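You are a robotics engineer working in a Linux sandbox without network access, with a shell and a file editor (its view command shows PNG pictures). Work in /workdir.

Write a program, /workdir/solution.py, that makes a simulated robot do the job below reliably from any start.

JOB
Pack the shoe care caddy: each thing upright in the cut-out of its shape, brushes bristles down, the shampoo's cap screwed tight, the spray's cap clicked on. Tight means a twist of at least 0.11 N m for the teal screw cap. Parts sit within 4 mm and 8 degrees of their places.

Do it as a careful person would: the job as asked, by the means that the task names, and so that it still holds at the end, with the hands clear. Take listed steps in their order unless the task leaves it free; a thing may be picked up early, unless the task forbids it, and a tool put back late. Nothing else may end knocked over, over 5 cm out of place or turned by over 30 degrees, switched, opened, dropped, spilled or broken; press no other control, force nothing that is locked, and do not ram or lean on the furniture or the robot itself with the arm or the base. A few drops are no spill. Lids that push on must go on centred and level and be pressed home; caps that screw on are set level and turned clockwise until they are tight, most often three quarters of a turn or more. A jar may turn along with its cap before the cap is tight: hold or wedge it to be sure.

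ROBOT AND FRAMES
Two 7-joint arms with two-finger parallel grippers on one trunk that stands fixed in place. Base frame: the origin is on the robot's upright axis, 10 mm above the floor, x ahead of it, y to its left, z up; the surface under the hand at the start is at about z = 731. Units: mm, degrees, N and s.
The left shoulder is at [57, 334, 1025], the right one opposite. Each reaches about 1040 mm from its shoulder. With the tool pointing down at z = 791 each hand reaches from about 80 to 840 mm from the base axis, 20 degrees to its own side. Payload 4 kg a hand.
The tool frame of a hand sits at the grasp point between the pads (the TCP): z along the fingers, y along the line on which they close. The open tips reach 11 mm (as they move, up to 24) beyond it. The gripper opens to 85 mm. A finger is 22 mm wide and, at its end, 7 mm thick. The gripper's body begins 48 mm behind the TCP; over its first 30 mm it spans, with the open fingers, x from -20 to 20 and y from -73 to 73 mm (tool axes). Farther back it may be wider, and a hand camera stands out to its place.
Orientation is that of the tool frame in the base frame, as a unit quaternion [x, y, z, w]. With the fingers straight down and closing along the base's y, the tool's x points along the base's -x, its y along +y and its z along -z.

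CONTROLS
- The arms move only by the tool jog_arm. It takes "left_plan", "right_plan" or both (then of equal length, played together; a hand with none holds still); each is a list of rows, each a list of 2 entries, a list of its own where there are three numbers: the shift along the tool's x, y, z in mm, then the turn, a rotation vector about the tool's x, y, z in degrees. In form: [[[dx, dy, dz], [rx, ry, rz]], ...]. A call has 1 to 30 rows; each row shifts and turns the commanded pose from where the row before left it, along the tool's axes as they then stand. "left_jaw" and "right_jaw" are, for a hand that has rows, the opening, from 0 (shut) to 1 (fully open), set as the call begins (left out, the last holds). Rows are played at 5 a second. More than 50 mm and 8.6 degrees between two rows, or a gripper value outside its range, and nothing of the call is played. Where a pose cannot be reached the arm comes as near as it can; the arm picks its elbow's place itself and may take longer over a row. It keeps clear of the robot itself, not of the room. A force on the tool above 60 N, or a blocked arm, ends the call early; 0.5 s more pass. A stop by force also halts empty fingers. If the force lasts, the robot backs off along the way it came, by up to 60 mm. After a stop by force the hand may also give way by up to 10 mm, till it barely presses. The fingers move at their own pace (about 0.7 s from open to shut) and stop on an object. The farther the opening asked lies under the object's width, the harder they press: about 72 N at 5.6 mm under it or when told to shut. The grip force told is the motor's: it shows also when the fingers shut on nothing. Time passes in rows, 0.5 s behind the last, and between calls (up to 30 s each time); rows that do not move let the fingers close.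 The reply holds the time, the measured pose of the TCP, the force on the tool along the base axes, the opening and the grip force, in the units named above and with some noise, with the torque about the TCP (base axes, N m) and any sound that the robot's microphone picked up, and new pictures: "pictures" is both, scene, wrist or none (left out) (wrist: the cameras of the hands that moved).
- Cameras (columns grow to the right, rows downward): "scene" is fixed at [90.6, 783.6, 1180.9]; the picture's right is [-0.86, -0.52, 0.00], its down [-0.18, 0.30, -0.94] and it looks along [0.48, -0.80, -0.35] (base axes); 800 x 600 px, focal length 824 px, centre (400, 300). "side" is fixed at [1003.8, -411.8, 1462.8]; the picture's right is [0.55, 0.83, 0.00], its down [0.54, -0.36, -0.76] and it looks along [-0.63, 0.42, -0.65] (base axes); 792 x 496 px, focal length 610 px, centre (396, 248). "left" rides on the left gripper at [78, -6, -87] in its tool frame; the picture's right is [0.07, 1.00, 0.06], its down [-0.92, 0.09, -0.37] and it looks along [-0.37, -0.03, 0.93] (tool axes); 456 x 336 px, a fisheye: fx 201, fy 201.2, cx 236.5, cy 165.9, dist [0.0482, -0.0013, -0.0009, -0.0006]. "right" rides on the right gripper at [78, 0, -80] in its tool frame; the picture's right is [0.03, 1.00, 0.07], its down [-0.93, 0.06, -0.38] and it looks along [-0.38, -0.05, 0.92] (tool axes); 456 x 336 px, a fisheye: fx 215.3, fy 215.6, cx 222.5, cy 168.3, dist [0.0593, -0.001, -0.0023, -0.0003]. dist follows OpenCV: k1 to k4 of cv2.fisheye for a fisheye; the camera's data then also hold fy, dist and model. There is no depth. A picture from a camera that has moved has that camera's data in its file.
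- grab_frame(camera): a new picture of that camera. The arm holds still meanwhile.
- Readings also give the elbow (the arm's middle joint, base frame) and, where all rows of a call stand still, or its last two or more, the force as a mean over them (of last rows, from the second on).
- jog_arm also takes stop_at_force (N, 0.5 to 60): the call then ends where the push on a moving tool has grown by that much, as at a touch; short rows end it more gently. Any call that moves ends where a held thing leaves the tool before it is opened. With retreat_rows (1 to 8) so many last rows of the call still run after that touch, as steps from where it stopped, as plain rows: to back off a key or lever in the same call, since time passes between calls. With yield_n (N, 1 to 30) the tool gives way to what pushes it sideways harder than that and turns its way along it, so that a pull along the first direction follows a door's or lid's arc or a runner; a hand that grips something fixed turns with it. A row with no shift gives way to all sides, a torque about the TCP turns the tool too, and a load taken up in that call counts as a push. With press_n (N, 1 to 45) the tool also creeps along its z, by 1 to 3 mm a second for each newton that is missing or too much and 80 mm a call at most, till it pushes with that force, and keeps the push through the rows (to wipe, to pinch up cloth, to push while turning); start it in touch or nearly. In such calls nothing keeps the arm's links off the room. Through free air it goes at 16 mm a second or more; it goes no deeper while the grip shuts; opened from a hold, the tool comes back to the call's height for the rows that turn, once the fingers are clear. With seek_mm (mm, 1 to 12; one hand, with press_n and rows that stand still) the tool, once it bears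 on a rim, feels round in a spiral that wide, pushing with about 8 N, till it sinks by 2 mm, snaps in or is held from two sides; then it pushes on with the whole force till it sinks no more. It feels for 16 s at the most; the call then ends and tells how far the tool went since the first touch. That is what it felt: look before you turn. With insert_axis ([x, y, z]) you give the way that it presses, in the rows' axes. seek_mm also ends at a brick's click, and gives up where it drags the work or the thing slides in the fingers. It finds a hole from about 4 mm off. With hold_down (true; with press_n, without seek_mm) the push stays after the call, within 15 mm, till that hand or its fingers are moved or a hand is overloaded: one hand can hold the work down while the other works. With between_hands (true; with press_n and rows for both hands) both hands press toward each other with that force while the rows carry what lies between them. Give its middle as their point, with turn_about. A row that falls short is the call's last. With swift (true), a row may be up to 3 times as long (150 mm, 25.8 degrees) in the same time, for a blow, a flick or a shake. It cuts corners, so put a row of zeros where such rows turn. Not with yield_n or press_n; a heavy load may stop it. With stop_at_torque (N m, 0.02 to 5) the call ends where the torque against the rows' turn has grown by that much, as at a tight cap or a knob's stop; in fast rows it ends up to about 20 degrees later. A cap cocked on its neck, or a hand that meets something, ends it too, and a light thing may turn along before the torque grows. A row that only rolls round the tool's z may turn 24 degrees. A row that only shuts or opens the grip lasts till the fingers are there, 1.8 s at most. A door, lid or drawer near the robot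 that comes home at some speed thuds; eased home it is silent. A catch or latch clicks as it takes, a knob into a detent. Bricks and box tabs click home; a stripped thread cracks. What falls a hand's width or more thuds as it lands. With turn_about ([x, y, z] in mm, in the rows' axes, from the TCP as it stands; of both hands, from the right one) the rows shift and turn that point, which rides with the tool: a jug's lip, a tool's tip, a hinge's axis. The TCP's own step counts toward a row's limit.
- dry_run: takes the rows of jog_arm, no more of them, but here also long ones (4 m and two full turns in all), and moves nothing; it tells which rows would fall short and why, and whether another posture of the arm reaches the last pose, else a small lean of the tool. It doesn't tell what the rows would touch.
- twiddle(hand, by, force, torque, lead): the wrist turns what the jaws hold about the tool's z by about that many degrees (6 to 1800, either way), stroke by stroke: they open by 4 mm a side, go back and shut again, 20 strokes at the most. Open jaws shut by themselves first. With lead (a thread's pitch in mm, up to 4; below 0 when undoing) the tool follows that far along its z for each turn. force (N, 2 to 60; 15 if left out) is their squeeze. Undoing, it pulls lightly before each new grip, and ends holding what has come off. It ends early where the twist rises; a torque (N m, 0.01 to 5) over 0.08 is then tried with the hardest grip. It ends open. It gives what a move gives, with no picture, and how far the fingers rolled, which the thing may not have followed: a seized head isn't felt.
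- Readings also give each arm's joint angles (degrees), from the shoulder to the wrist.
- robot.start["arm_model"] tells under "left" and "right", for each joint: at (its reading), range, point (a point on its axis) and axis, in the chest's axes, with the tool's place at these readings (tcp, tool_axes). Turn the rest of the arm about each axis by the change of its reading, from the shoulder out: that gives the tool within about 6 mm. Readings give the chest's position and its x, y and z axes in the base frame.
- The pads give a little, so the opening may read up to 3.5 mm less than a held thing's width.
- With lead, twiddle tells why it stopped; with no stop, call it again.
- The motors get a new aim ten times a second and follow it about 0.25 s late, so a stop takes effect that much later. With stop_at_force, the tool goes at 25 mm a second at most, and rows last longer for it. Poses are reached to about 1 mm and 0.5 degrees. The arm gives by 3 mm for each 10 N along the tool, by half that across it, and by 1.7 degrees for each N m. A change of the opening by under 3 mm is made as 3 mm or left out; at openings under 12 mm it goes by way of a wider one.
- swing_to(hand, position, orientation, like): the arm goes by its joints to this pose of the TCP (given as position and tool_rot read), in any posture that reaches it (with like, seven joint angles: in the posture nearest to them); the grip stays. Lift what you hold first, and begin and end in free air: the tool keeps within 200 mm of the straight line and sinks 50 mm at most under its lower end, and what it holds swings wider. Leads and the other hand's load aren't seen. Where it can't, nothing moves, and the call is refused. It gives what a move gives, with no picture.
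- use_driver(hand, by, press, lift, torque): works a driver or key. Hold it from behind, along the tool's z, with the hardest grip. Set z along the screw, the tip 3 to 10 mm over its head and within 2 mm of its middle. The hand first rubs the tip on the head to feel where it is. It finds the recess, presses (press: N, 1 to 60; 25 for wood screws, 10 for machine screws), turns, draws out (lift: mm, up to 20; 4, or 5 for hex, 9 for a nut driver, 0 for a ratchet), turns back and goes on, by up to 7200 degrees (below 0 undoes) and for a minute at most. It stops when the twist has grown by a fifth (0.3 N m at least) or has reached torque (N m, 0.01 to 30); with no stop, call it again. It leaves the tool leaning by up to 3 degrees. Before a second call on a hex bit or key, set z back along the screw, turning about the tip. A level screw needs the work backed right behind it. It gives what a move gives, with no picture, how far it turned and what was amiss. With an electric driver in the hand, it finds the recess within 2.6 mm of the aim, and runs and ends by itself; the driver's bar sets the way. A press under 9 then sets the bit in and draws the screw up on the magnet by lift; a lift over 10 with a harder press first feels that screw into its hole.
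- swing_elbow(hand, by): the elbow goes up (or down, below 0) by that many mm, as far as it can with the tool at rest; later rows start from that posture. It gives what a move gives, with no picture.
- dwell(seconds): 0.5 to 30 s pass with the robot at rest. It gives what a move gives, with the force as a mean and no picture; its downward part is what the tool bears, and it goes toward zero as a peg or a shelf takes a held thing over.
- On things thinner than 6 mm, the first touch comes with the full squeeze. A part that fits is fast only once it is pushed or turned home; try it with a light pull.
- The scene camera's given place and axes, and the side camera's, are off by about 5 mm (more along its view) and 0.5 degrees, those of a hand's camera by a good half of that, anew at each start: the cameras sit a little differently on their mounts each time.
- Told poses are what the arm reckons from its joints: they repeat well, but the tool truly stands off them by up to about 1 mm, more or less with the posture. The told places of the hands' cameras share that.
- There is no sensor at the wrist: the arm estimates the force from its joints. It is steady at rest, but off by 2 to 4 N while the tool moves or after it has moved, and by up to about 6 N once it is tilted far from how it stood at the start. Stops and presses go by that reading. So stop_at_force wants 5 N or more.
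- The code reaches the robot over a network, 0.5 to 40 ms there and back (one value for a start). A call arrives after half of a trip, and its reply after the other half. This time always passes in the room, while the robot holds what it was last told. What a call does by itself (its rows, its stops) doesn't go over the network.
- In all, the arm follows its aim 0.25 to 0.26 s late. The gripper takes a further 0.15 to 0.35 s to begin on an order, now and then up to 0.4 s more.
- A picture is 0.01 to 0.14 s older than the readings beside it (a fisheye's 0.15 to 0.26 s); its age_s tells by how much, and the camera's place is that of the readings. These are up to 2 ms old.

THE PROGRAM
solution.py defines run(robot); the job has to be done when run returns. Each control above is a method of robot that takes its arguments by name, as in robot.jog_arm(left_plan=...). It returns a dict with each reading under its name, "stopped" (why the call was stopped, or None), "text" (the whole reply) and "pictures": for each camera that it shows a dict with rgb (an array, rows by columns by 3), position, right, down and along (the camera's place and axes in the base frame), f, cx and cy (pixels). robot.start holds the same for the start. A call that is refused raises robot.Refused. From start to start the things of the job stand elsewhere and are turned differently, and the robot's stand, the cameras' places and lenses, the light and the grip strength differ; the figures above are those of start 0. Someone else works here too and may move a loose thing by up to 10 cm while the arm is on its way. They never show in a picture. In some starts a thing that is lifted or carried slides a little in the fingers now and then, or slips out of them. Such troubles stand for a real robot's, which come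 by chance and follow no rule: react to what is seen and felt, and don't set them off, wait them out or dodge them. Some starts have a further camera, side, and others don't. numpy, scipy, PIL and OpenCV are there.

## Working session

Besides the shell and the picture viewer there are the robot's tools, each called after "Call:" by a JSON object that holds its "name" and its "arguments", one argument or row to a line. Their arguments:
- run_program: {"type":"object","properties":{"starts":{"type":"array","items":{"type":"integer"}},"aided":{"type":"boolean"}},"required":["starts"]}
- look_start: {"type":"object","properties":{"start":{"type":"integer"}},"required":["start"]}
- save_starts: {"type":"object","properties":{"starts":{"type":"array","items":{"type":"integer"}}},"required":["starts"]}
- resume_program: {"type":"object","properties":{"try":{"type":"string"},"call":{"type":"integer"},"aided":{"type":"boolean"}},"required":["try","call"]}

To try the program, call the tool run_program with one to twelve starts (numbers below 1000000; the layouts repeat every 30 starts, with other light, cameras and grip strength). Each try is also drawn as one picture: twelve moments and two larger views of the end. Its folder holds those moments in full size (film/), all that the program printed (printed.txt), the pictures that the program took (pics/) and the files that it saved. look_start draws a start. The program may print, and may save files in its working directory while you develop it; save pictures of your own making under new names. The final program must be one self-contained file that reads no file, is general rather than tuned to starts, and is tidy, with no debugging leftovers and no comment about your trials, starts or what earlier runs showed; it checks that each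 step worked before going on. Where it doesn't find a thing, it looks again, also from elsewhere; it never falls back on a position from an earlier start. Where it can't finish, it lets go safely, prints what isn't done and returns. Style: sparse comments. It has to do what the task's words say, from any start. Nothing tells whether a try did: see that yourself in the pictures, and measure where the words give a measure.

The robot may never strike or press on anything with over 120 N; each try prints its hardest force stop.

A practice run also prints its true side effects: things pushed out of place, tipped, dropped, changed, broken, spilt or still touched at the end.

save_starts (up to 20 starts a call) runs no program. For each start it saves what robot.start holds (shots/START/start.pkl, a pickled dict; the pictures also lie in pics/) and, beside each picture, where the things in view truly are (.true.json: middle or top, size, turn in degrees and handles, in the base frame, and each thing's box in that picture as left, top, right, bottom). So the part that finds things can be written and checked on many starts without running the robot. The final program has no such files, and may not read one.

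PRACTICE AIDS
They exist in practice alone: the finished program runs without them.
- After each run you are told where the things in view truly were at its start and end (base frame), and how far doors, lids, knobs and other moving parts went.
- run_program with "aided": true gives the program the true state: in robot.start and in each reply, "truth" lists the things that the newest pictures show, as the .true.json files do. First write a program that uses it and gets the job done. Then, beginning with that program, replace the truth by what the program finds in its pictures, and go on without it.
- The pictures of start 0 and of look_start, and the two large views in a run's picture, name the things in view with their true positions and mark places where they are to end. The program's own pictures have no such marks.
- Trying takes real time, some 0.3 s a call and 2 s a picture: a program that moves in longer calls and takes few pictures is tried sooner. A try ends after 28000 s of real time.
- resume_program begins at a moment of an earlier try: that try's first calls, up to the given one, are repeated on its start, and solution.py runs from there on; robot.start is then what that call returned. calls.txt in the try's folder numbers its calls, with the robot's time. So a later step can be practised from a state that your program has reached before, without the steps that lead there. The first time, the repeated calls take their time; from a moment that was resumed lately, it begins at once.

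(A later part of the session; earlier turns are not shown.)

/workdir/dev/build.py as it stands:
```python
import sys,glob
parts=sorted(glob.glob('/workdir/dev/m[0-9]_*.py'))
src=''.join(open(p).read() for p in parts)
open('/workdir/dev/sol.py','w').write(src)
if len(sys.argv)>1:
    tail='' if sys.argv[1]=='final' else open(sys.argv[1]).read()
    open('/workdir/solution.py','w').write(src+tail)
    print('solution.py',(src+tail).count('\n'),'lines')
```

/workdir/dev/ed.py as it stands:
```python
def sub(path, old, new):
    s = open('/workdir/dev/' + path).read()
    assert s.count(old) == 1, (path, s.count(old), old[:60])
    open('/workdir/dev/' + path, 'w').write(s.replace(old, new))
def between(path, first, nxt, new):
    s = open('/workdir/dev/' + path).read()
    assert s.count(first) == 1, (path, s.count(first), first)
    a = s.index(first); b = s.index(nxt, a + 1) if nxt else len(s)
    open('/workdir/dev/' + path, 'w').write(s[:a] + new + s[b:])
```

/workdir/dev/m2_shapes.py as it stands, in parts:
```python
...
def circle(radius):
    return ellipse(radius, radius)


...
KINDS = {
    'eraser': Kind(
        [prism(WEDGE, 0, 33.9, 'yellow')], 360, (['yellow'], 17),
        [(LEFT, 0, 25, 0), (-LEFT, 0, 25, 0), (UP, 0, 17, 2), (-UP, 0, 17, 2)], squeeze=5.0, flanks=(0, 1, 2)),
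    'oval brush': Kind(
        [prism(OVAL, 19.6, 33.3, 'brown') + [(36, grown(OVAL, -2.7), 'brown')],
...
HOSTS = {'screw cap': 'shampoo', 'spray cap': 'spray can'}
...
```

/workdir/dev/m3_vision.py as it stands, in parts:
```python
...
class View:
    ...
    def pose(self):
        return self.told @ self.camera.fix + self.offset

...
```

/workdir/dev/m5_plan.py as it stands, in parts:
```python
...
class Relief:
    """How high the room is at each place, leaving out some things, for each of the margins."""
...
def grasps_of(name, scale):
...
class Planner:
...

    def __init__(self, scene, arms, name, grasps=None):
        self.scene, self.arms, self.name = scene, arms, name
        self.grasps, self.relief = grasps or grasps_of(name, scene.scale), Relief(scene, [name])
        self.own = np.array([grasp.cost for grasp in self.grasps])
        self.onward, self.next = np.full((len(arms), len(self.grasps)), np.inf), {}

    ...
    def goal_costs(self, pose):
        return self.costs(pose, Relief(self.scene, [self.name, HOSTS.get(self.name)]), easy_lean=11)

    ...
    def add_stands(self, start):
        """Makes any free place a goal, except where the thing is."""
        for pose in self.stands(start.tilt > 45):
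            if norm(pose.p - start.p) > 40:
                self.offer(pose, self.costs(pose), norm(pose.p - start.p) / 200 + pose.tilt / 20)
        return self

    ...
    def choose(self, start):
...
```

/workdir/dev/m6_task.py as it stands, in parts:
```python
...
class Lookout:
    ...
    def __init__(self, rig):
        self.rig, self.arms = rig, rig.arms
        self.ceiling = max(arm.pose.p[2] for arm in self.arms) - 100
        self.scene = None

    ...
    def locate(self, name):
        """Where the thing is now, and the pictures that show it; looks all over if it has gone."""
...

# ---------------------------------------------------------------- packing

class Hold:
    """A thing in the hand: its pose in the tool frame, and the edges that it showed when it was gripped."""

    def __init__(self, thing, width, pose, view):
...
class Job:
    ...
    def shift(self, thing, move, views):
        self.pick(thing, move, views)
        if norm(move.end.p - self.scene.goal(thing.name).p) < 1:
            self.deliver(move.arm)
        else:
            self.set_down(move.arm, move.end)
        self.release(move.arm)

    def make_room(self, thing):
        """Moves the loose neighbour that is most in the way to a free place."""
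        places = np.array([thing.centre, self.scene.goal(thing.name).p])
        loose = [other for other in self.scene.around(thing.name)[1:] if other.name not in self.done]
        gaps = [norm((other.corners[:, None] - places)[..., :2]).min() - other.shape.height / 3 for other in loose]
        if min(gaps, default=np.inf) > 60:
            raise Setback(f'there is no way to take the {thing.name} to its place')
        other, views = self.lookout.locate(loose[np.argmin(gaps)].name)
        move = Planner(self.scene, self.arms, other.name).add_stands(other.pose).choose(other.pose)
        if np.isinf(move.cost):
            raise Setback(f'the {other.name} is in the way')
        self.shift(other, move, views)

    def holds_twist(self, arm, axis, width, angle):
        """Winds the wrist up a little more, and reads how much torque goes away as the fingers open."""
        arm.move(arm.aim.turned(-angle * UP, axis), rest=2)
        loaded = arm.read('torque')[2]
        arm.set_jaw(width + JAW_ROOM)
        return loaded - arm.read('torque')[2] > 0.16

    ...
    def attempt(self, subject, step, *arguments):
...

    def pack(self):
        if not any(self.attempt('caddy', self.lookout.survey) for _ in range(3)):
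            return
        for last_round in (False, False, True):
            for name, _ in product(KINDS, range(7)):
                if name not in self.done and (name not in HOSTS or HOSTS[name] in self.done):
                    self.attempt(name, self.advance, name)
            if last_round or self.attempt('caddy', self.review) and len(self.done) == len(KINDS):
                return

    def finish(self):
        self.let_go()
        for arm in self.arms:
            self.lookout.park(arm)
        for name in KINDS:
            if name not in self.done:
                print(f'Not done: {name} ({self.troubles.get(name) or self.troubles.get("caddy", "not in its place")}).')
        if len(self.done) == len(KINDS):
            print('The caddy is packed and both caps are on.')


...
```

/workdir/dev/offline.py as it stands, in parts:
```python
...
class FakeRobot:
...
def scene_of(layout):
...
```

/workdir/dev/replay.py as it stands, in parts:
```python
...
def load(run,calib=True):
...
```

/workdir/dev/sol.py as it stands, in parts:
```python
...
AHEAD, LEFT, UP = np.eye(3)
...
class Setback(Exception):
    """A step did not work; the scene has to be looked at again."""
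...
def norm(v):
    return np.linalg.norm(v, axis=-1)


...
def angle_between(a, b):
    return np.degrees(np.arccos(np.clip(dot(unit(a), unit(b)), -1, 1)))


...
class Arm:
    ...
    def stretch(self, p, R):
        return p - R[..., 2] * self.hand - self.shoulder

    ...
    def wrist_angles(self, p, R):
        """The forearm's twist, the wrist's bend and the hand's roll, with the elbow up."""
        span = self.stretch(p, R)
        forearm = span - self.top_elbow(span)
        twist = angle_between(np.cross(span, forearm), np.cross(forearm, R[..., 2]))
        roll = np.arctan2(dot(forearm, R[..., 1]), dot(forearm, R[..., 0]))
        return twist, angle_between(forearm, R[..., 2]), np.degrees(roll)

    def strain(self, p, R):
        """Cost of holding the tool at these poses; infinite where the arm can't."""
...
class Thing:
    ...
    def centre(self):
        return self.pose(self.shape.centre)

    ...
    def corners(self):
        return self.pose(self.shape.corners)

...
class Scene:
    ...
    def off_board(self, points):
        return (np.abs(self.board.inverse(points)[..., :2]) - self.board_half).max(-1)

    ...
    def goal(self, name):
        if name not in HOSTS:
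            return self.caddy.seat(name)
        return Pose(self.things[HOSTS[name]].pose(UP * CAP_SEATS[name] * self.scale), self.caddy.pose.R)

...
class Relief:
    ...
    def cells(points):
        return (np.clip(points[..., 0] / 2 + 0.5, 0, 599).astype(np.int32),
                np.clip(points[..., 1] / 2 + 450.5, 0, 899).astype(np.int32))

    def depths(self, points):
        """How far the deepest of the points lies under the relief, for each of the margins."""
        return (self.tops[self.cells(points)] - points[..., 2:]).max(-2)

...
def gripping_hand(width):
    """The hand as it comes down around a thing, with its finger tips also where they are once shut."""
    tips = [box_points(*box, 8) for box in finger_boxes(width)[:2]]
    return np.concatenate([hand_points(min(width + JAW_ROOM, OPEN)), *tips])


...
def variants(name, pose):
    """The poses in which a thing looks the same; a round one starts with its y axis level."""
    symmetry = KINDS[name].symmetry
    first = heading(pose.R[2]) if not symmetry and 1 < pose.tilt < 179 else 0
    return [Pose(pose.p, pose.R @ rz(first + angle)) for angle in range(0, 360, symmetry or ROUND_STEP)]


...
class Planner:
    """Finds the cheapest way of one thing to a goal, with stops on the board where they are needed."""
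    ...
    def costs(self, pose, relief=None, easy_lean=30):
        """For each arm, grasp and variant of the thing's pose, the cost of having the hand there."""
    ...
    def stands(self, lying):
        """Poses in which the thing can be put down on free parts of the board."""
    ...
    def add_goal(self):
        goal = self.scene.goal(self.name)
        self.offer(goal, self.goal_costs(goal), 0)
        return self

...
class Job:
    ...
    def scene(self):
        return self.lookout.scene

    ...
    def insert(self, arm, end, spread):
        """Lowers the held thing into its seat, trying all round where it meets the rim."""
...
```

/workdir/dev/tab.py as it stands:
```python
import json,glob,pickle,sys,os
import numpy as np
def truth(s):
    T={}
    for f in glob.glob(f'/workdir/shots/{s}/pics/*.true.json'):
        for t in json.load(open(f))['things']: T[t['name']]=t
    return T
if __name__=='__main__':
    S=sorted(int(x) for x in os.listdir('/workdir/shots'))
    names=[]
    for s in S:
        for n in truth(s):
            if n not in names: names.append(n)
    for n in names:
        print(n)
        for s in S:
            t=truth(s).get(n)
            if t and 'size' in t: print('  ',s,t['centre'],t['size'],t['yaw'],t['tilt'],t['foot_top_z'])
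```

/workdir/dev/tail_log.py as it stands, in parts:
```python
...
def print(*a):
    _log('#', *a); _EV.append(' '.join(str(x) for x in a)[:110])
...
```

```bash
cd /workdir; cat dev/m3_vision.py
```

```text
# ---------------------------------------------------------------- pictures

def told_pose(picture):
    axes = np.array([picture['right'], picture['down'], picture['along']]).T
    return Pose(np.array(picture['position'], float), Rotation.from_matrix(axes).as_matrix())


class Camera:
    """A hand camera, with its true seat on the bracket (fix) and the colour that it gives grey foam."""

    def __init__(self, mount):
        self.mount = mount
        self.fix = Pose(np.zeros(3), np.eye(3))
        self.grey = np.full(3, 0.5, np.float32)


class View:
    def __init__(self, camera, picture, tool, opening):
        self.camera, self.picture, self.tool, self.opening = camera, picture, tool, opening
        self.told = told_pose(picture)
        self.offset = np.zeros(3)

    @property
    def pose(self):
        return self.told @ self.camera.fix + self.offset

    @cached_property
    def rgb(self):
        return self.picture['rgb'].astype(np.float32) / 255

    @cached_property
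    def light(self):
        return cv2.GaussianBlur(self.rgb ** 2.2, (0, 0), 0.5)

    @cached_property
    def tone(self):
        """Red against green, yellow against blue and brightness, freed of the camera's colour cast."""
        r, g, b = cv2.split(cv2.GaussianBlur(self.rgb, (0, 0), 0.7) / self.camera.grey)
        total = r + g + b
        return cv2.merge([(r - g) / (total + 0.3), ((r + g) / 2 - b) / (total + 0.3), total / 3])

    @cached_property
    def grain(self):
        """The direction of edges, whichever side is brighter, as pairs of length up to 1."""
        image = cv2.GaussianBlur(np.sqrt(self.rgb), (0, 0), 1.0)
        x, y = cv2.Sobel(image, -1, 1, 0), cv2.Sobel(image, -1, 0, 1)
        pairs = np.dstack([dot(x, x) - dot(y, y), 2 * dot(x, y)])
        return pairs / (norm(pairs)[..., None] + 0.01)

    @cached_property
    def open_view(self):
        """1 where the picture shows the room, 0 on the fingers and outside the lens."""
        mask = np.zeros(self.rgb.shape[:2], np.float32)
        cv2.fillConvexPoly(mask, self.project(self.pose(at_height(circle(1.7), 1))).astype(np.int32), 1)
        for box in finger_boxes(self.opening):
            corners = self.project(self.tool(box_points(*box, 15)))
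            cv2.fillConvexPoly(mask, cv2.convexHull(corners.round().astype(np.int32)), 0)
        return cv2.erode(mask, np.ones((7, 7)), borderValue=0)

    def project(self, points):
        lens, local = self.picture, self.pose.inverse(points)
        radius = np.hypot(local[..., 0], local[..., 1]) + 1e-9
        angle = np.arctan2(radius, local[..., 2])
        gain = angle * np.polyval([*lens['dist'][::-1], 1], np.minimum(angle, 1.3) ** 2) / radius
        return local[..., :2] * gain[..., None] * [lens['f'], lens['fy']] + [lens['cx'], lens['cy']]

    def sees(self, points, others=()):
        seen = sample(self.open_view, self.project(points)) > 0.5
        for other in others:
            seen &= ~other.hides(self.pose.p, points)
        return seen

    def profiles(self, points, across, reach):
        """Pixels on short lines across edges, their offsets in px, and the mm that a pixel spans."""
        pixels = self.project(points)
        step = self.project(points + across) - pixels
        offsets = np.arange(-reach - 2, reach + 2.1, 0.5)
        return pixels[:, None] + unit(step)[:, None] * offsets[:, None], offsets, 1 / norm(step)


def sample(image, pixels):
    flat = pixels.reshape(-1, 2).astype(np.float32)
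    padded = np.concatenate([flat, np.zeros((256 - len(flat) % 256, 2), np.float32)])
    values = cv2.remap(image, padded.reshape(-1, 256, 2), None, cv2.INTER_LINEAR)
    return values.reshape(-1, *image.shape[2:])[:len(flat)].reshape(pixels.shape[:-1] + image.shape[2:])


def ramp(value, zero, one):
    return np.clip((value - zero) / (one - zero), 0, 1)


def likeness(tone, colour):
    hue, tolerance, begins, sure, ends, least, most = np.moveaxis(COLOUR_TABLE[colour], -1, 0)
    chroma = (tone[..., 0] + 1j * tone[..., 1]) * np.exp(-1j * np.radians(hue))
    width = 0.004 + np.maximum(np.abs(chroma.real), 0.02) * np.tan(np.radians(tolerance))
    return (ramp(chroma.real, begins, sure) * ramp(chroma.real, ends * 1.3, ends) * ramp(np.abs(chroma.imag), 2 * width, width)
            * ramp(tone[..., 2], least - 0.1, least) * ramp(tone[..., 2], most * 1.6, most))


def slope(profiles):
    return 2 * ndimage.gaussian_filter1d(profiles, 1.2, axis=1, order=1, mode='nearest')


def best_peak(strength, merit, offsets):
    """For each profile, the offset and the merit of the best among the peaks of strength."""
    left, middle, right = strength[:, 3:-5], strength[:, 4:-4], strength[:, 5:-3]
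    merit = np.where((middle > left) & (middle >= right), merit[:, 4:-4], 0)
    best = np.arange(len(merit)), merit.argmax(1)
    shift = (right - left)[best] / np.maximum(2 * middle - left - right, 1e-9)[best] / 4
    return offsets[4:-4][best[1]] + np.clip(shift, -0.25, 0.25), np.maximum(merit[best], 0)


def rigid_rows(points, across, about):
    """How far points move along `across` for a shift in mm and a turn in degrees."""
    return np.c_[across, np.radians(np.cross(points - about, across))]


def robust_step(rows, misses, weights, spreads, prior, prior_miss):
    """Least squares step that discounts misses far beyond their spread."""
    step = np.zeros(rows.shape[1])
    for loosen in (3, 2, 1, 1):
        trust = weights / spreads ** 2 / (1 + ((rows @ step - misses) / spreads / loosen) ** 2) ** 1.5
        step = np.linalg.solve(rows.T * trust @ rows + prior.T @ prior, rows.T * trust @ misses + prior.T @ prior_miss)
    return step


class Plan:
    """A level grid on which pictures are laid flat, to look for outlines in them."""

    def __init__(self, frame, cells, size):
        axes = [(np.arange(count) - count // 2) * size for count in cells]
        self.size, self.grid = size, np.stack(np.meshgrid(*axes, indexing='ij'), -1)
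        self.points = frame(at_height(self.grid, 0))

    def edges(self, view, image, contrast):
        """The direction in which the image rises, as complex numbers of length up to 1."""
        flat = sample(image, view.project(self.points))
        rise = [ndimage.gaussian_filter(flat, 1.0, order=order) for order in ((1, 0), (0, 1))]
        rise = (rise[0] + 1j * rise[1]) * view.sees(self.points)
        return rise / np.hypot(np.abs(rise), contrast)

    def mean_edges(self, views, contrast):
        total = sum(self.edges(view, np.log(view.rgb.mean(2) + 0.03), contrast) for view in views)
        return total / np.maximum(sum(view.sees(self.points) for view in views), 1)

    def match(self, edges, outlines, yaws, scales=(1.0,)):
        """Score, place, yaw and scale at which the edges best point to the right of the outlines."""
        spectrum, found = fft.fft2(edges.astype(np.complex64)), []
        points, normals = map(np.concatenate, zip(*[rim_points(outline, self.size / 2) for outline in outlines]))
        for yaw, scale in product(yaws, scales):
            R, kernel = rz(yaw)[:2, :2], np.zeros(edges.shape, np.complex64)
            np.add.at(kernel, tuple(np.round(R @ points.T * scale / self.size).astype(int)), normals @ R.T @ [1, 1j])
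            score = fft.ifft2(spectrum * fft.fft2(kernel).conj()).real / len(points)
            found.append((score.max(), self.grid.reshape(-1, 2)[score.argmax()], yaw, scale))
        return max(found, key=lambda entry: entry[0])


# ---------------------------------------------------------------- caddy

def redness(view):
    return (view.rgb[..., 0] - view.rgb[..., 2]) / (view.rgb.sum(2) + 0.15)


def sight_caddy(view, height, scales):
    """The foam in its wooden rim as one picture shows it, taken to lie at that height."""
    frame = Pose(at_height(view.tool.p, height), np.eye(3))
    plan = Plan(frame, (256, 256), 4.0)
    outlines = [grown(CADDY_FOAM, -2), grown(CADDY_RIM, 4)[::-1]]
    score, place, yaw, scale = plan.match(plan.edges(view, redness(view), 0.015), outlines, range(0, 180, 3), scales)
    return score, frame(at_height(place, 0)), yaw, scale


class Caddy:
    """The pose is that of the middle of the foam's top; cut-outs are nominal (x, y, play, yaw) in it."""

    def __init__(self, pose, scale):
        self.pose, self.scale, self.cutouts = pose, scale, {}

    @property
    def foot(self):
        return self.pose.p[2] - FOAM_TOP * self.scale

    def seat(self, name):
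        x, y, _, yaw = self.cutouts[name]
        return self.pose @ Pose(np.array([x, y, CUT_FLOOR - FOAM_TOP]) * self.scale, rz(yaw))

    def hides(self, eye, points):
        """Whether the way from the eye to these points passes down through the caddy's top."""
        eye, points = self.pose.inverse(eye), self.pose.inverse(points)
        through = eye + (points - eye) * (eye[2] / np.maximum(eye[2] - points[:, 2:], 1e-9))
        return (points[:, 2] < 0) & (np.abs(through[:, :2]) < CADDY_RIM[0] * self.scale).all(1)

    def find_cutouts(self, views):
        plan = Plan(Pose(self.pose.p, self.pose.R * self.scale), (256, 168), 1.0)
        edges, scores = plan.mean_edges(views, 0.02), []
        for name in sorted(KINDS.keys() - HOSTS.keys()):
            kind = KINDS[name]
            score, place, yaw, _ = plan.match(edges, [grown(kind.outline, CUT_PLAY)], range(0, kind.symmetry or 1, 15))
            self.cutouts[name] = np.array([*place, CUT_PLAY, yaw])
            scores.append(score)
        return min(scores)

    def balance(self, views):
        """Takes each camera's idea of grey from the foam."""
        points = self.pose(at_height(rim_points(grown(CADDY_FOAM, -7), 5.0)[0], 0) * self.scale)
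        for camera in {view.camera for view in views}:
            pixels = [sample(view.rgb, view.project(points[view.sees(points)])) for view in views if view.camera is camera]
            camera.grey = np.median(np.concatenate(pixels), axis=0)

    def trace(self, view, name, reach, others):
        """Where the picture shows the edge of a cut-out, or (name None) of the foam."""
        if name is None:
            points, normals = rim_points(CADDY_FOAM, 5.0)
            frame, tint = self.pose, np.array([0.5, -0.5, -1.0], np.float32)
        else:
            points, normals = rim_points(grown(KINDS[name].outline, self.cutouts[name][2]), 3.0)
            frame, tint = self.seat(name), np.full(3, 1 / 3, np.float32)
        points = at_height(frame(at_height(points, 0) * self.scale), self.pose.p[2])
        normals = at_height(normals, 0) @ frame.R.T
        if name is None:
            points[dot(normals, points - view.pose.p) < 0, 2] += (RIM_TOP - FOAM_TOP) * self.scale
        across = unit(np.cross(np.cross(normals, UP), points - view.pose.p))
        pixels, offsets, span = view.profiles(points, across, reach)
        light = sample(view.light, pixels)
        strength = slope(light @ tint)
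        offset, merit = best_peak(strength, strength / (light.mean((1, 2))[:, None] + 0.003), offsets)
        weights = np.clip(merit / 0.25 - 0.15, 0, 1) * view.sees(points, others)
        return points, across, offset * span, weights, span

    def refit(self, views, reaches, others, filled):
        """Fits the pose alone; gives the share of the edges that bear it out."""
        for reach in reaches:
            found = [self.trace(view, name, reach, others) for view in views for name in [None, *self.cutouts]
                     if name not in filled]
            points, across, misses, weights, span = map(np.concatenate, zip(*found))
            rows = rigid_rows(points, across, self.pose.p)[:, [0, 1, 2, 5]]
            step = robust_step(rows, misses, weights, span * max(0.3, reach / 5), np.eye(4), np.zeros(4))
            self.pose = Pose(self.pose.p + step[:3], rz(step[3]) @ self.pose.R)
        return weights[np.abs(misses) < 0.5 * span + 0.2].sum() / max(weights.sum(), 40)

    def calibrate(self, views, reaches):
        """Fits the caddy, its cut-outs and the seats of the cameras to the pictures together."""
        cameras = list(dict.fromkeys(view.camera for view in views))
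        sizes = {'caddy': 5, **dict.fromkeys(self.cutouts, 3), **dict.fromkeys(cameras, 6), **dict.fromkeys(views, 3)}
        ends = np.cumsum(list(sizes.values()))
        part = {key: slice(end - size, end) for (key, size), end in zip(sizes.items(), ends)}
        for reach in reaches:
            found = []
            for view, name in product(views, [None, *self.cutouts]):
                points, across, misses, weights, span = self.trace(view, name, reach, ())
                rows = np.zeros((len(points), ends[-1]))
                rows[:, :4] = rigid_rows(points, across, self.pose.p)[:, [0, 1, 2, 5]]
                rows[:, 4] = dot(across, points - self.pose.p) / 100
                if name:
                    rows[:, part[name]] = np.c_[across @ self.pose.R[:, :2], norm(across[:, :2])] * self.scale
                rows[:, part[view.camera]] = -rigid_rows(view.pose.inverse(points), across @ view.pose.R, 0)
                rows[:, part[view]] = -across
                found.append((rows, misses, weights, span * max(0.3, reach / 5)))
            stiffness, strayed = np.full(ends[-1], 0.05), np.zeros(ends[-1])
            for camera in cameras:
                stiffness[part[camera]] = [1, 1, 0.5, 10, 10, 10]
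                strayed[part[camera]] = [*camera.fix.p, *turn_of(camera.fix.R)]
            for view in views:
                stiffness[part[view]], strayed[part[view]] = 10, view.offset
            rows, misses, weights, spreads = map(np.concatenate, zip(*found))
            step = robust_step(rows, misses, weights, spreads, np.diag(stiffness), -stiffness * strayed)
            self.pose = Pose(self.pose.p + step[:3], rz(step[3]) @ self.pose.R)
            self.scale *= 1 + step[4] / 100
            for name, cutout in self.cutouts.items():
                cutout[:3] += step[part[name]]
            for camera in cameras:
                camera.fix = camera.fix @ Pose(step[part[camera]][:3], turn(step[part[camera]][3:]))
            for view in views:
                view.offset = view.offset + step[part[view]]
        return weights[np.abs(misses) < 2 * spreads].sum() / max(weights.sum(), 100)
```

```bash
cd /workdir; export OMP_NUM_THREADS=1 OPENBLAS_NUM_THREADS=1; cat dev/offline.py; cat > /tmp/a.py <<'EOF'
import sys; sys.path.insert(0,'/workdir/dev')
from offline import *
for L,name in ((10,'screw cap'),(11,'oval brush')):
    sc,rig=scene_of(L); sc.capped=set()
    th=sc.things[name]
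    print(L,th.centre,th.pose.tilt,th.pose.R[:,2],sc.off_board(th.centre),sc.board.p,sc.board_half,sc.caddy.pose.p, sc.scale)
    import json,glob
    for f in glob.glob(f'shots/{L}/pics/*scene.true.json'):
        for t in json.load(open(f)): 
            if ('teal' if L==10 else 'oval') in t['name']: print(t)
EOF
python /tmp/a.py; ls shots/10 shots/10/pics
```

```text
from replay import *
from tab import truth
class FakeRobot:
    def __init__(s,st): s.start=pickle.load(open(f'shots/{st}/start.pkl','rb'))
CUT={'shampoo':(-92,52,1,0),'spray can':(-18,52,1,0),'whitener stick':(42,52,1,0),'lace packet':(100,52,1,0),'oval brush':(-78,0,1,0),'eraser':(14,-4,1,0),'sole brush':(-60,-54,1,0),'wax tin':(92,-38,1,0)}
def scene_of(layout):
    f=[g for g in glob.glob('dev/scenes/*.pkl') if int(os.path.basename(g)[:-4])%30==layout]
    sc=Scene.__new__(Scene)
    if f:
        d=pickle.load(open(f[0],'rb')); sc.caddy=Caddy(Pose(*d['cad'][:2]),d['cad'][2]); sc.caddy.cutouts=d['cad'][3]
        sc.board=Pose(*d['board'][:2]); sc.board_half=d['board'][2]; sc.clutter=d['clutter']
        sc.things={n:Thing(n,sc.scale,Pose(*v)) for n,v in d['things'].items()}
    else:
        T=truth(layout); c=T['shoe care caddy']; b=T['care kit work board']; s=(c['size'][0]+c['size'][1])/470; z=c['foot_top_z'][0]
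        sc.caddy=Caddy(Pose(np.r_[c['centre'][:2],z+26*s],rz(c['yaw'])),s); sc.caddy.cutouts={k:np.array(v,float) for k,v in CUT.items()}
        sc.board=Pose(np.r_[b['centre'][:2],z],rz(b['yaw'])); sc.board_half=np.array(b['size'][:2])/2; sc.clutter=np.zeros((0,3))
        sc.things={n:Thing(n,s,true_pose(T,n)[0]) for n in KINDS if TN[n] in T}
    return sc,Rig(FakeRobot(layout))
10 [707.47 -29.02 720.8 ] 89.9999646256864 [ 0.99 -0.11  0.  ] 22.816796727003606 [515.   -77.5  720.18] [378.09 169.66] [575.   -77.5  745.39] 0.9694598703972869
shots/10:
pics
start.pkl

shots/10/pics:
000_left.json
000_left.png
000_left.true.json
000_right.json
000_right.png
000_right.true.json
000_scene.json
000_scene.png
000_scene.true.json
000_side.json
000_side.png
000_side.true.jsonTraceback (most recent call last):
  File "/tmp/a.py", line 10, in <module>
    if ('teal' if L==10 else 'oval') in t['name']: print(t)
                                        ~^^^^^^^^
TypeError: string indices must be integers, not 'str'
```

```bash
cd /workdir; export OMP_NUM_THREADS=1 OPENBLAS_NUM_THREADS=1; cat > /tmp/a.py <<'EOF'
import sys; sys.path.insert(0,'/workdir/dev')
from offline import *
sc,rig=scene_of(10); sc.capped=set()
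name='screw cap'
sc.things['shampoo'].pose=sc.goal('shampoo')
for n in list(KINDS)[:6]: sc.things[n].pose=sc.goal(n)
P=Planner(sc,rig.arms,name).add_goal()
th=sc.things[name]
c=P.costs(th.pose)
st=[(p,P.costs(p)) for p in P.stands(True)]
up=np.min([c.min(2).min(0) for p,c in st if p.tilt<1],0); ly=np.min([c.min(2).min(0) for p,c in st if p.tilt>1],0)
for i,g in enumerate(P.grasps):
    lean=np.degrees(np.arctan2(g.pose.R[0,2],-g.pose.R[2,2]))
    if 0<=lean<=100: print(i,'lean %.0f'%lean,g.pose.p.round(1),'cost %.1f'%g.cost,'start %.1f goal %.1f up %.1f lying %.1f'%(c[:,i].min(),P.onward[:,i].min(),up[i],ly[i]))
EOF
python /tmp/a.py
```

```text
20 lean 90 [-16.7   0.   11.1] cost 0.0 start inf goal inf up inf lying 0.1
21 lean 90 [-20.7   0.   11.1] cost 2.0 start inf goal inf up inf lying 0.1
22 lean 75 [-16.1   0.   15.5] cost 0.0 start inf goal inf up inf lying 4.7
23 lean 75 [-20.    0.   16.5] cost 1.5 start inf goal inf up inf lying 0.4
24 lean 60 [-14.4   0.   19.5] cost 0.0 start inf goal inf up inf lying inf
25 lean 60 [-17.9   0.   21.5] cost 1.0 start inf goal inf up inf lying 1.1
26 lean 45 [-11.8   0.   22.9] cost 0.0 start inf goal 8.3 up inf lying inf
27 lean 45 [-14.6   0.   25.8] cost 0.5 start inf goal 8.8 up inf lying 6.5
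28 lean 30 [-8.3  0.  25.6] cost 0.0 start inf goal 4.5 up inf lying inf
29 lean 30 [-10.3   0.   29.1] cost 1.0 start inf goal 5.5 up 5.4 lying inf
30 lean 15 [-4.3  0.  27.3] cost 0.0 start inf goal 1.6 up inf lying inf
31 lean 15 [-5.4  0.  31.1] cost 1.2 start inf goal 2.8 up 0.4 lying inf
32 lean 15 [-6.4  0.  35. ] cost 4.4 start inf goal 6.0 up 0.4 lying inf
33 lean 0 [ 0.   0.  27.8] cost 0.1 start inf goal 0.1 up 0.3 lying inf
34 lean 0 [ 0.   0.  31.8] cost 1.8 start inf goal 1.8 up 0.0 lying inf
80 lean 90 [-16.7   0.    6.8] cost 2.0 start inf goal inf up inf lying 0.1
81 lean 90 [-20.7   0.    6.8] cost 4.0 start inf goal inf up inf lying 0.1
82 lean 75 [-16.1   0.   11.1] cost 2.0 start inf goal inf up inf lying 4.7
83 lean 75 [-20.    0.   12.1] cost 2.5 start inf goal inf up inf lying 0.4
84 lean 60 [-14.4   0.   15.1] cost 2.0 start inf goal inf up inf lying inf
85 lean 60 [-17.9   0.   17.1] cost 2.5 start inf goal inf up inf lying 1.1
86 lean 60 [-21.4   0.   19.1] cost 4.9 start inf goal inf up inf lying 1.1
87 lean 45 [-11.8   0.   18.6] cost 2.0 start inf goal 10.3 up inf lying inf
88 lean 45 [-14.6   0.   21.4] cost 2.5 start inf goal 10.8 up inf lying 6.5
89 lean 45 [-17.4   0.   24.2] cost 3.9 start inf goal 12.2 up inf lying 2.2
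90 lean 30 [-8.3  0.  21.2] cost 2.0 start inf goal 6.5 up inf lying inf
91 lean 30 [-10.3   0.   24.7] cost 2.5 start inf goal 7.0 up inf lying inf
92 lean 30 [-12.3   0.   28.2] cost 3.7 start inf goal 8.2 up inf lying inf
93 lean 15 [-4.3  0.  22.9] cost 2.0 start inf goal 3.6 up inf lying inf
94 lean 15 [-5.4  0.  26.8] cost 2.5 start inf goal 4.1 up inf lying inf
95 lean 15 [-6.4  0.  30.6] cost 3.5 start inf goal 5.1 up 0.4 lying inf
96 lean 15 [-7.4  0.  34.5] cost 6.6 start inf goal 8.2 up 0.4 lying inf
97 lean 0 [ 0.   0.  23.5] cost 2.0 start inf goal 2.0 up inf lying inf
98 lean 0 [ 0.   0.  27.5] cost 2.6 start inf goal 2.6 up 1.3 lying inf
99 lean 0 [ 0.   0.  31.5] cost 4.3 start inf goal 4.3 up 0.0 lying inf
```

```bash
cd /workdir; export OMP_NUM_THREADS=1 OPENBLAS_NUM_THREADS=1; cat >> /tmp/a.py <<'EOF'
print('clutter',len(sc.clutter), sc.clutter[norm(sc.clutter[:,:2]-th.centre[:2])<80][:20])
g=P.grasps[21]
for v in variants(name,th.pose):
    t=v@g.pose
    if angle_between(t.R[:,2],-UP)<40:
        print(angle_between(t.R[:,2],-UP).round(),[ (a.strain(t.p,t.R), a.wrist_angles(t.p,t.R), norm(a.stretch(t.p,t.R)), a.reach) for a in rig.arms], P.relief.depths(t(gripping_hand(g.width))))
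EOF
python /tmp/a.py | tail -32 | cut -c1-400 | sed 's/np.float64//g' | tail -12
```

```text
 [771.   -61.5  790.18]
 [771.   -61.5  810.18]
 [779.   -53.5  740.18]
 [779.   -53.5  750.18]
 [779.   -53.5  760.18]
 [779.   -53.5  770.18]
 [779.   -53.5  790.18]]
30.0 [(array(inf), ((32.626177678653946), (65.93306983204081), (176.96510285398332)), (700.051567856454), (728.2702744756291)), (array(inf), ((90.67064539698667), (108.20785513170992), (141.96686693086488)), (819.7497506668853), (728.2332287283016))] [27.99 28.79 29.92 96.02]
15.0 [(array(inf), ((15.044235463375268), (73.10206766780249), (-167.57720309076646)), (718.2003649429404), (728.2702744756291)), (array(inf), ((89.94315356459008), (100.06979135147103), (144.0832845946542)), (769.1922578620413), (728.2332287283016))] [23.99 28.24 28.74 85.02]
0.0 [(array(inf), ((89.9545238396773), (92.00794007471322), (-157.34871954081365)), (747.0708336115223), (728.2702744756291)), (array(1.11), ((1.891836025044376e-05), (79.0864615518013), (148.32253986048826)), (721.200359760854), (728.2332287283016))] [ 9.21 19.97 20.47 80.22]
15.0 [(array(inf), ((89.64556471407441), (98.13972303751326), (-152.64823697734823)), (783.6443787142435), (728.2702744756291)), (array(inf), ((15.715632730927092), (59.56373411103823), (161.79561360861922)), (679.9145336191214), (728.2332287283016))] [ 8.18  8.98 12.59 76.26]
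30.0 [(array(inf), ((90.0), (104.80248135310784), (-149.80042526245646)), (824.5893610611599), (728.2702744756291)), (array(inf), ((37.158599313027885), (51.427231672864615), (-176.5935006100794)), (649.6616764517635), (728.2332287283016))] [ 5.16  5.96  6.46 69.77]
```

View /workdir/shots/10/pics/000_side.png

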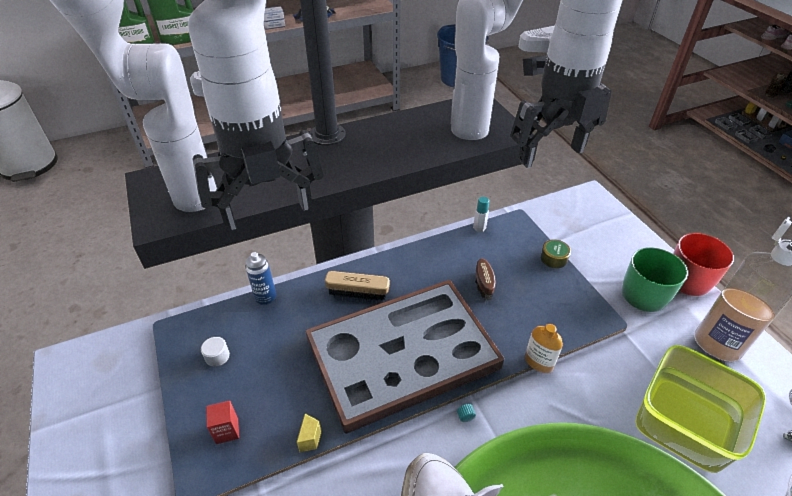

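```bash
cd /workdir; export OMP_NUM_THREADS=1 OPENBLAS_NUM_THREADS=1; cat > /tmp/a.py <<'EOF'
import sys; sys.path.insert(0,'/workdir/dev')
from offline import *
for packed in (0,6,7):
  sc,rig=scene_of(10); sc.capped=set()
  name='screw cap'
  for n in list(KINDS)[:packed]: sc.things[n].pose=sc.goal(n)
  P=Planner(sc,rig.arms,name)
  th=sc.things[name]
  c=P.costs(th.pose)
  print(packed,'min',c.min())
  for i,g in enumerate(P.grasps):
    lean=np.degrees(np.arctan2(g.pose.R[0,2],-g.pose.R[2,2]))
    if np.isfinite(c[:,i].min()): print('  ',i,'lean %.0f'%lean,g.pose.p.round(1),'cost %.1f'%g.cost,'start %.1f'%(c[:,i].min()))
  if packed==0:
    for i,g in enumerate(P.grasps):
      lean=np.degrees(np.arctan2(g.pose.R[0,2],-g.pose.R[2,2]))
      if abs(abs(lean)-90)<1 and g.cost<2.1:
        for v in variants(name,th.pose):
          t=v@g.pose
          if angle_between(t.R[:,2],-UP)<5:
            pts=t(gripping_hand(g.width)); d=P.relief.tops[P.relief.cells(pts)][:,0]-pts[:,2]
            print(i,lean,t.p.round(),[float(a.strain(t.p,t.R)) for a in rig.arms],d.max().round(1),pts[d.argmax()].round(),gripping_hand(g.width)[d.argmax()].round())
EOF
python /tmp/a.py | head -70
```

```text
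0 min 1.1967695555806546
   18 lean 105 [-16.1   0.    6.8] cost 0.0 start 5.2
   19 lean 105 [-20.    0.    5.8] cost 0.5 start 1.2
   78 lean 105 [-16.1   0.    2.5] cost 2.0 start 5.1
   79 lean 105 [-20.    0.    1.4] cost 3.0 start 2.1
20 89.99999999999999 [710. -29. 737.] [inf, 1.0997152638568353] 13.2 [756. -41. 823.] [-47.  -6. -86.]
21 89.99999999999999 [710. -29. 741.] [inf, 1.1064200481398268] 9.2 [756. -41. 827.] [-47.  -6. -86.]
46 -89.99999999999999 [710. -29. 737.] [inf, 0.6416517679658227] 29.2 [771. -43. 807.] [ 62.   7. -70.]
47 -89.99999999999999 [710. -29. 741.] [inf, 0.6483565516276201] 25.2 [771. -43. 811.] [ 62.   7. -70.]
80 89.99999999999999 [706. -29. 737.] [inf, 0.9097785378055129] 13.2 [753. -28. 823.] [-47.   6. -86.]
115 -89.99999999999999 [706. -29. 737.] [inf, 0.4562917223838781] 29.2 [768. -29. 807.] [ 62.  -7. -70.]
6 min 1.1967695555806546
   18 lean 105 [-16.1   0.    6.8] cost 0.0 start 5.2
   19 lean 105 [-20.    0.    5.8] cost 0.5 start 1.2
   78 lean 105 [-16.1   0.    2.5] cost 2.0 start 5.1
   79 lean 105 [-20.    0.    1.4] cost 3.0 start 2.1
7 min inf
```

```bash
cd /workdir; export OMP_NUM_THREADS=1 OPENBLAS_NUM_THREADS=1; cat > /tmp/a.py <<'EOF'
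import sys; sys.path.insert(0,'/workdir/dev')
from offline import *
sc,rig=scene_of(11); sc.capped=set()
name='oval brush'
P=Planner(sc,rig.arms,name)
th=sc.things[name]
print(th.centre,th.pose.tilt,th.pose.R.round(2),sc.off_board(th.corners).min(),sc.board.p,sc.scale, len(P.grasps))
print(truth(11)['oval soft brush'])
c=P.costs(th.pose)
print('min',c.min())
for i,g in enumerate(P.grasps):
    if np.isfinite(c[:,i].min()): print('  ',i,g.pose.R[:,1].round(1),g.pose.R[:,2].round(2),g.pose.p.round(1),'w %.1f cost %.1f'%(g.width,g.cost),'start',c[:,i].min(1))
EOF
python /tmp/a.py | head -50; ls shots/11/pics
```

```text
[638.63 373.15 714.02] 89.99993055592668 [[ 1.    0.    0.08]
 [-0.08  0.    1.  ]
 [ 0.   -1.    0.  ]] -1.7934990104594135 [569.78 -43.34 710.48] 0.9685075641275006 284
{'name': 'oval soft brush', 'centre': [638.0, 378.0, 713.0], 'size': [78.0, 30.0, 35.0], 'yaw': -13.0, 'tilt': 90, 'foot_top_z': [698.0, 728.0], 'box': [284, 181, 306, 206]}
min inf
000_left.json
000_left.png
000_left.true.json
000_right.json
000_right.png
000_right.true.json
000_scene.json
000_scene.png
000_scene.true.json
000_side.json
000_side.png
000_side.true.json
```

```bash
cd /workdir; export OMP_NUM_THREADS=1 OPENBLAS_NUM_THREADS=1; cat >> /tmp/a.py <<'EOF'
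for i,g in enumerate(P.grasps):
    for v in variants(name,th.pose):
        t=v@g.pose
        if angle_between(t.R[:,2],-UP)<35 and g.cost<3:
            pts=t(gripping_hand(g.width)); d=P.relief.tops[P.relief.cells(pts)][:,0]-pts[:,2]
            print(i,t.R[:,2].round(2),t.p.round(),[round(float(a.strain(t.p,t.R)),1) for a in rig.arms],d.max().round(1),pts[d.argmax()].round(),gripping_hand(g.width)[d.argmax()].round())
import cv2
T=P.relief.tops[...,0]; i,j=P.relief.cells(th.centre)
im=np.clip((T[i-75:i+75,j-75:j+75]-690)*1.8,0,255).astype(np.uint8); im=cv2.resize(cv2.cvtColor(im,cv2.COLOR_GRAY2BGR),None,fx=3,fy=3,interpolation=cv2.INTER_NEAREST)
for p in th.corners:
    a,b=P.relief.cells(p); cv2.circle(im,(int(b-j+75)*3,int(a-i+75)*3),1,(0,0,255),-1)
im=im[::-1,::-1]
l=cv2.imread('shots/11/pics/000_left.png'); import json
bx=[t for t in json.load(open('shots/11/pics/000_left.true.json'))['things'] if 'oval' in t['name']] if 'things' in json.load(open('shots/11/pics/000_left.true.json')) else None
print(bx)
s=cv2.imread('shots/11/pics/000_side.png')
out=np.hstack([im,cv2.resize(l,(610,450),interpolation=cv2.INTER_CUBIC),cv2.resize(s[150:450,490:790],(450,450),interpolation=cv2.INTER_CUBIC)])
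cv2.imwrite('/tmp/v.png',out)
for k,t in truth(11).items():
    if norm(np.array(t['centre'][:2])-th.centre[:2])<200: print(k,t['centre'],t['size'],t['foot_top_z'])
EOF
python /tmp/a.py | tail -40
```

```text
122 [-0.26  0.02 -0.97] [621. 374. 729.] [inf, inf] 103.5 [628. 399. 703.] [-11.  25.  24.]
123 [-0.26  0.02 -0.97] [622. 374. 733.] [inf, inf] 99.7 [629. 399. 707.] [-11.  25.  24.]
126 [-0.5   0.04 -0.87] [625. 374. 728.] [inf, inf] 105.4 [625. 400. 702.] [-11.  25.  24.]
127 [-0.5   0.04 -0.87] [627. 374. 731.] [inf, inf] 101.9 [627. 400. 705.] [-11.  25.  24.]
149 [ 0.5  -0.04 -0.87] [652. 372. 728.] [inf, inf] 105.4 [656. 389. 702.] [11. 17. 24.]
150 [ 0.5  -0.04 -0.87] [650. 372. 731.] [inf, inf] 101.9 [654. 390. 705.] [11. 17. 24.]
153 [ 0.26 -0.02 -0.97] [656. 372. 729.] [inf, inf] 103.5 [653. 390. 703.] [11. 17. 24.]
154 [ 0.26 -0.02 -0.97] [655. 372. 733.] [inf, inf] 99.7 [652. 390. 707.] [11. 17. 24.]
157 [ 0.  0. -1.] [660. 372. 730.] [inf, inf] 101.0 [650. 390. 706.] [11. 17. 24.]
158 [ 0.  0. -1.] [660. 372. 734.] [inf, inf] 97.0 [650. 390. 710.] [11. 17. 24.]
161 [-0.26  0.02 -0.97] [664. 371. 729.] [inf, inf] 103.5 [670. 388. 703.] [-11.  17.  24.]
162 [-0.26  0.02 -0.97] [665. 371. 733.] [inf, inf] 99.7 [671. 388. 707.] [-11.  17.  24.]
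164 [-0.5   0.04 -0.87] [668. 371. 728.] [inf, inf] 105.4 [667. 389. 702.] [-11.  17.  24.]
165 [-0.5   0.04 -0.87] [670. 371. 731.] [inf, inf] 101.9 [669. 388. 705.] [-11.  17.  24.]
195 [ 0.5  -0.04 -0.87] [610. 375. 728.] [inf, inf] 98.1 [626. 400. 709.] [-4. 25. 24.]
196 [ 0.5  -0.04 -0.87] [608. 376. 731.] [inf, inf] 94.6 [624. 400. 712.] [-4. 25. 24.]
198 [ 0.26 -0.02 -0.97] [613. 375. 729.] [inf, inf] 99.7 [625. 400. 707.] [-4. 25. 24.]
199 [ 0.26 -0.02 -0.97] [612. 375. 733.] [inf, inf] 95.9 [624. 400. 711.] [-4. 25. 24.]
201 [ 0.  0. -1.] [660. 372. 730.] [0.0, inf] 101.0 [650. 390. 706.] [-11. -17.  24.]
202 [ 0.  0. -1.] [660. 372. 734.] [0.0, inf] 97.0 [650. 390. 710.] [-11. -17.  24.]
205 [ 0.26 -0.02 -0.97] [656. 372. 729.] [inf, inf] 103.5 [653. 390. 703.] [-11. -17.  24.]
206 [ 0.26 -0.02 -0.97] [655. 372. 733.] [inf, inf] 99.7 [652. 390. 707.] [-11. -17.  24.]
209 [ 0.5  -0.04 -0.87] [652. 372. 728.] [inf, inf] 105.4 [656. 389. 702.] [-11. -17.  24.]
210 [ 0.5  -0.04 -0.87] [650. 372. 731.] [inf, inf] 101.9 [654. 390. 705.] [-11. -17.  24.]
232 [-0.5   0.04 -0.87] [625. 374. 728.] [0.7, inf] 105.4 [625. 400. 702.] [ 11. -25.  24.]
233 [-0.5   0.04 -0.87] [627. 374. 731.] [0.8, inf] 101.9 [627. 400. 705.] [ 11. -25.  24.]
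236 [-0.26  0.02 -0.97] [621. 374. 729.] [0.0, inf] 103.5 [628. 399. 703.] [ 11. -25.  24.]
237 [-0.26  0.02 -0.97] [622. 374. 733.] [0.0, inf] 99.7 [629. 399. 707.] [ 11. -25.  24.]
240 [ 0.  0. -1.] [617. 375. 730.] [0.0, inf] 101.0 [630. 395. 706.] [ 11. -21.  24.]
241 [ 0.  0. -1.] [617. 375. 734.] [0.0, inf] 97.0 [630. 395. 710.] [ 11. -21.  24.]
244 [ 0.26 -0.02 -0.97] [613. 375. 729.] [inf, inf] 99.7 [625. 400. 707.] [  4. -25.  24.]
245 [ 0.26 -0.02 -0.97] [612. 375. 733.] [inf, inf] 95.9 [624. 400. 711.] [  4. -25.  24.]
247 [ 0.5  -0.04 -0.87] [610. 375. 728.] [inf, inf] 98.1 [626. 400. 709.] [  4. -25.  24.]
248 [ 0.5  -0.04 -0.87] [608. 376. 731.] [inf, inf] 94.6 [624. 400. 712.] [  4. -25.  24.]
278 [-0.5   0.04 -0.87] [668. 371. 728.] [inf, inf] 105.4 [667. 389. 702.] [ 11. -17.  24.]
279 [-0.5   0.04 -0.87] [670. 371. 731.] [inf, inf] 101.9 [669. 388. 705.] [ 11. -17.  24.]
281 [-0.26  0.02 -0.97] [664. 371. 729.] [0.0, inf] 103.5 [670. 388. 703.] [ 11. -17.  24.]
282 [-0.26  0.02 -0.97] [665. 371. 733.] [0.0, inf] 99.7 [671. 388. 707.] [ 11. -17.  24.]
[{'name': 'oval soft brush', 'centre': [638.0, 378.0, 713.0], 'size': [78.0, 30.0, 35.0], 'yaw': -13.0, 'tilt': 90, 'foot_top_z': [698.0, 728.0], 'box': [284, 181, 306, 206]}]
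oval soft brush [638.0, 378.0, 713.0] [78.0, 30.0, 35.0] [698.0, 728.0]
```

View /tmp/v.png

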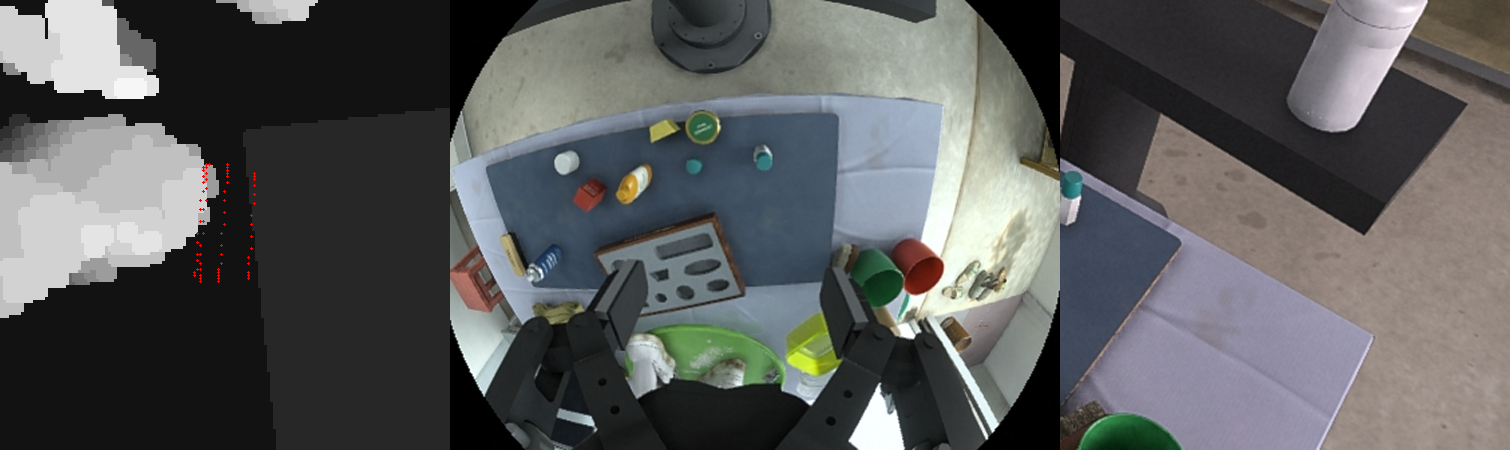

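```bash
cd /workdir/dev; cat ed.py; python - <<'EOF'
from ed import *
between('m6_task.py','    def make_room(self, thing):','    def holds_twist(','''    def move_aside(self, name):
        thing, views = self.lookout.locate(name)
        move = Planner(self.scene, self.arms, name).add_stands(thing.pose).choose(thing.pose)
        if np.isinf(move.cost):
            raise Setback(f'the {name} cannot be moved')
        self.done.discard(name)
        self.shift(thing, move, views)

    def make_room(self, thing):
        """Moves the neighbour that is most in the way to a free place; a packed one only if that surely helps."""
        scene, costs = self.scene, {}
        places = np.array([thing.centre, scene.goal(thing.name).p])
        for other in scene.things.keys() - {thing.name, *scene.capped, *map(HOSTS.get, scene.capped)}:
            gap = norm((scene.things[other].corners[:, None] - places)[..., :2]).min() - scene.things[other].shape.height / 2
            if gap < 70:
                cost = Planner(scene, self.arms, thing.name, without=other).add_goal().choose(thing.pose).cost
                costs[other] = gap / 20 + (cost + 30 if other in self.done else min(cost, 100))
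        if np.isinf(min(costs.values(), default=np.inf)):
            raise Setback(f'there is no way to take the {thing.name} to its place')
        other = min(costs, key=costs.get)
        for name in [other, thing.name] if other in self.done else [other]:
            self.move_aside(name)

''')
sub('m5_plan.py','''    def __init__(self, scene, arms, name, grasps=None):
        self.scene, self.arms, self.name = scene, arms, name
        self.grasps, self.relief = grasps or grasps_of(name, scene.scale), Relief(scene, [name])
''','''    def __init__(self, scene, arms, name, grasps=None, without=None):
        self.scene, self.arms, self.name, self.without = scene, arms, name, [name, without]
        self.grasps, self.relief = grasps or grasps_of(name, scene.scale), Relief(scene, self.without)
''')
sub('m5_plan.py',"Relief(self.scene, [self.name, HOSTS.get(self.name)])","Relief(self.scene, [*self.without, HOSTS.get(self.name)])")
between('m6_task.py','    def pack(self):','    def finish(self):','''    def due(self, name):
        ready = name not in HOSTS or HOSTS[name] in self.done
        return ready and name not in self.done and self.rig.state['time_s'] < PATIENCE

    def pack(self):
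        if not any(self.attempt('caddy', self.lookout.survey) for _ in range(3)):
            return
        for _ in range(4):
            for name, _ in product(KINDS, range(7)):
                if self.due(name):
                    self.attempt(name, self.advance, name)
            if self.attempt('caddy', self.review) and len(self.done) == len(KINDS):
                return

''')
sub('m6_task.py','''# ---------------------------------------------------------------- packing
''','''# ---------------------------------------------------------------- packing

PATIENCE = 6000.0

''')
EOF
cd ..; python dev/build.py dev/tail_log.py; cat > /tmp/a.py <<'EOF'
import sys; sys.path.insert(0,'/workdir/dev')
from offline import *
sc,rig=scene_of(10); sc.capped=set()
for n in list(KINDS)[:7]: sc.things[n].pose=sc.goal(n)
job=Job(FakeRobot(10)); job.lookout.scene=sc; job.done=set(list(KINDS)[:7])
def ma(name):
    th=sc.things[name]; m=Planner(sc,job.arms,name).add_stands(th.pose).choose(th.pose); print(name,m.cost,m.end.p,m.end.tilt); th.pose=m.end
job.move_aside=ma
t=time.time(); job.make_room(sc.things['screw cap']); print(time.time()-t)
sc.things['shampoo'].pose=sc.goal('shampoo')
for k in range(3):
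    th=sc.things['screw cap']; m=Planner(sc,job.arms,th.name).add_goal().choose(th.pose); print(m.cost,m.end.p,m.end.tilt,m.grasp.pose.p); th.pose=m.end
    if norm(m.end.p-sc.goal(th.name).p)<1: break
EOF
export OMP_NUM_THREADS=1 OPENBLAS_NUM_THREADS=1; python /tmp/a.py
```

```text
def sub(path, old, new):
    s = open('/workdir/dev/' + path).read()
    assert s.count(old) == 1, (path, s.count(old), old[:60])
    open('/workdir/dev/' + path, 'w').write(s.replace(old, new))
def between(path, first, nxt, new):
    s = open('/workdir/dev/' + path).read()
    assert s.count(first) == 1, (path, s.count(first), first)
    a = s.index(first); b = s.index(nxt, a + 1) if nxt else len(s)
    open('/workdir/dev/' + path, 'w').write(s[:a] + new + s[b:])
solution.py 1952 lines
shampoo 1.0363010414097849 [571.   178.5  720.18] 0.0
screw cap 8.094374035124758 [411.   -21.26 732.4 ] 89.99999999999999
21.698343515396118
14.663273781391743 [623.84  12.97 817.32] 0.0 [17.45  0.   24.23]
```

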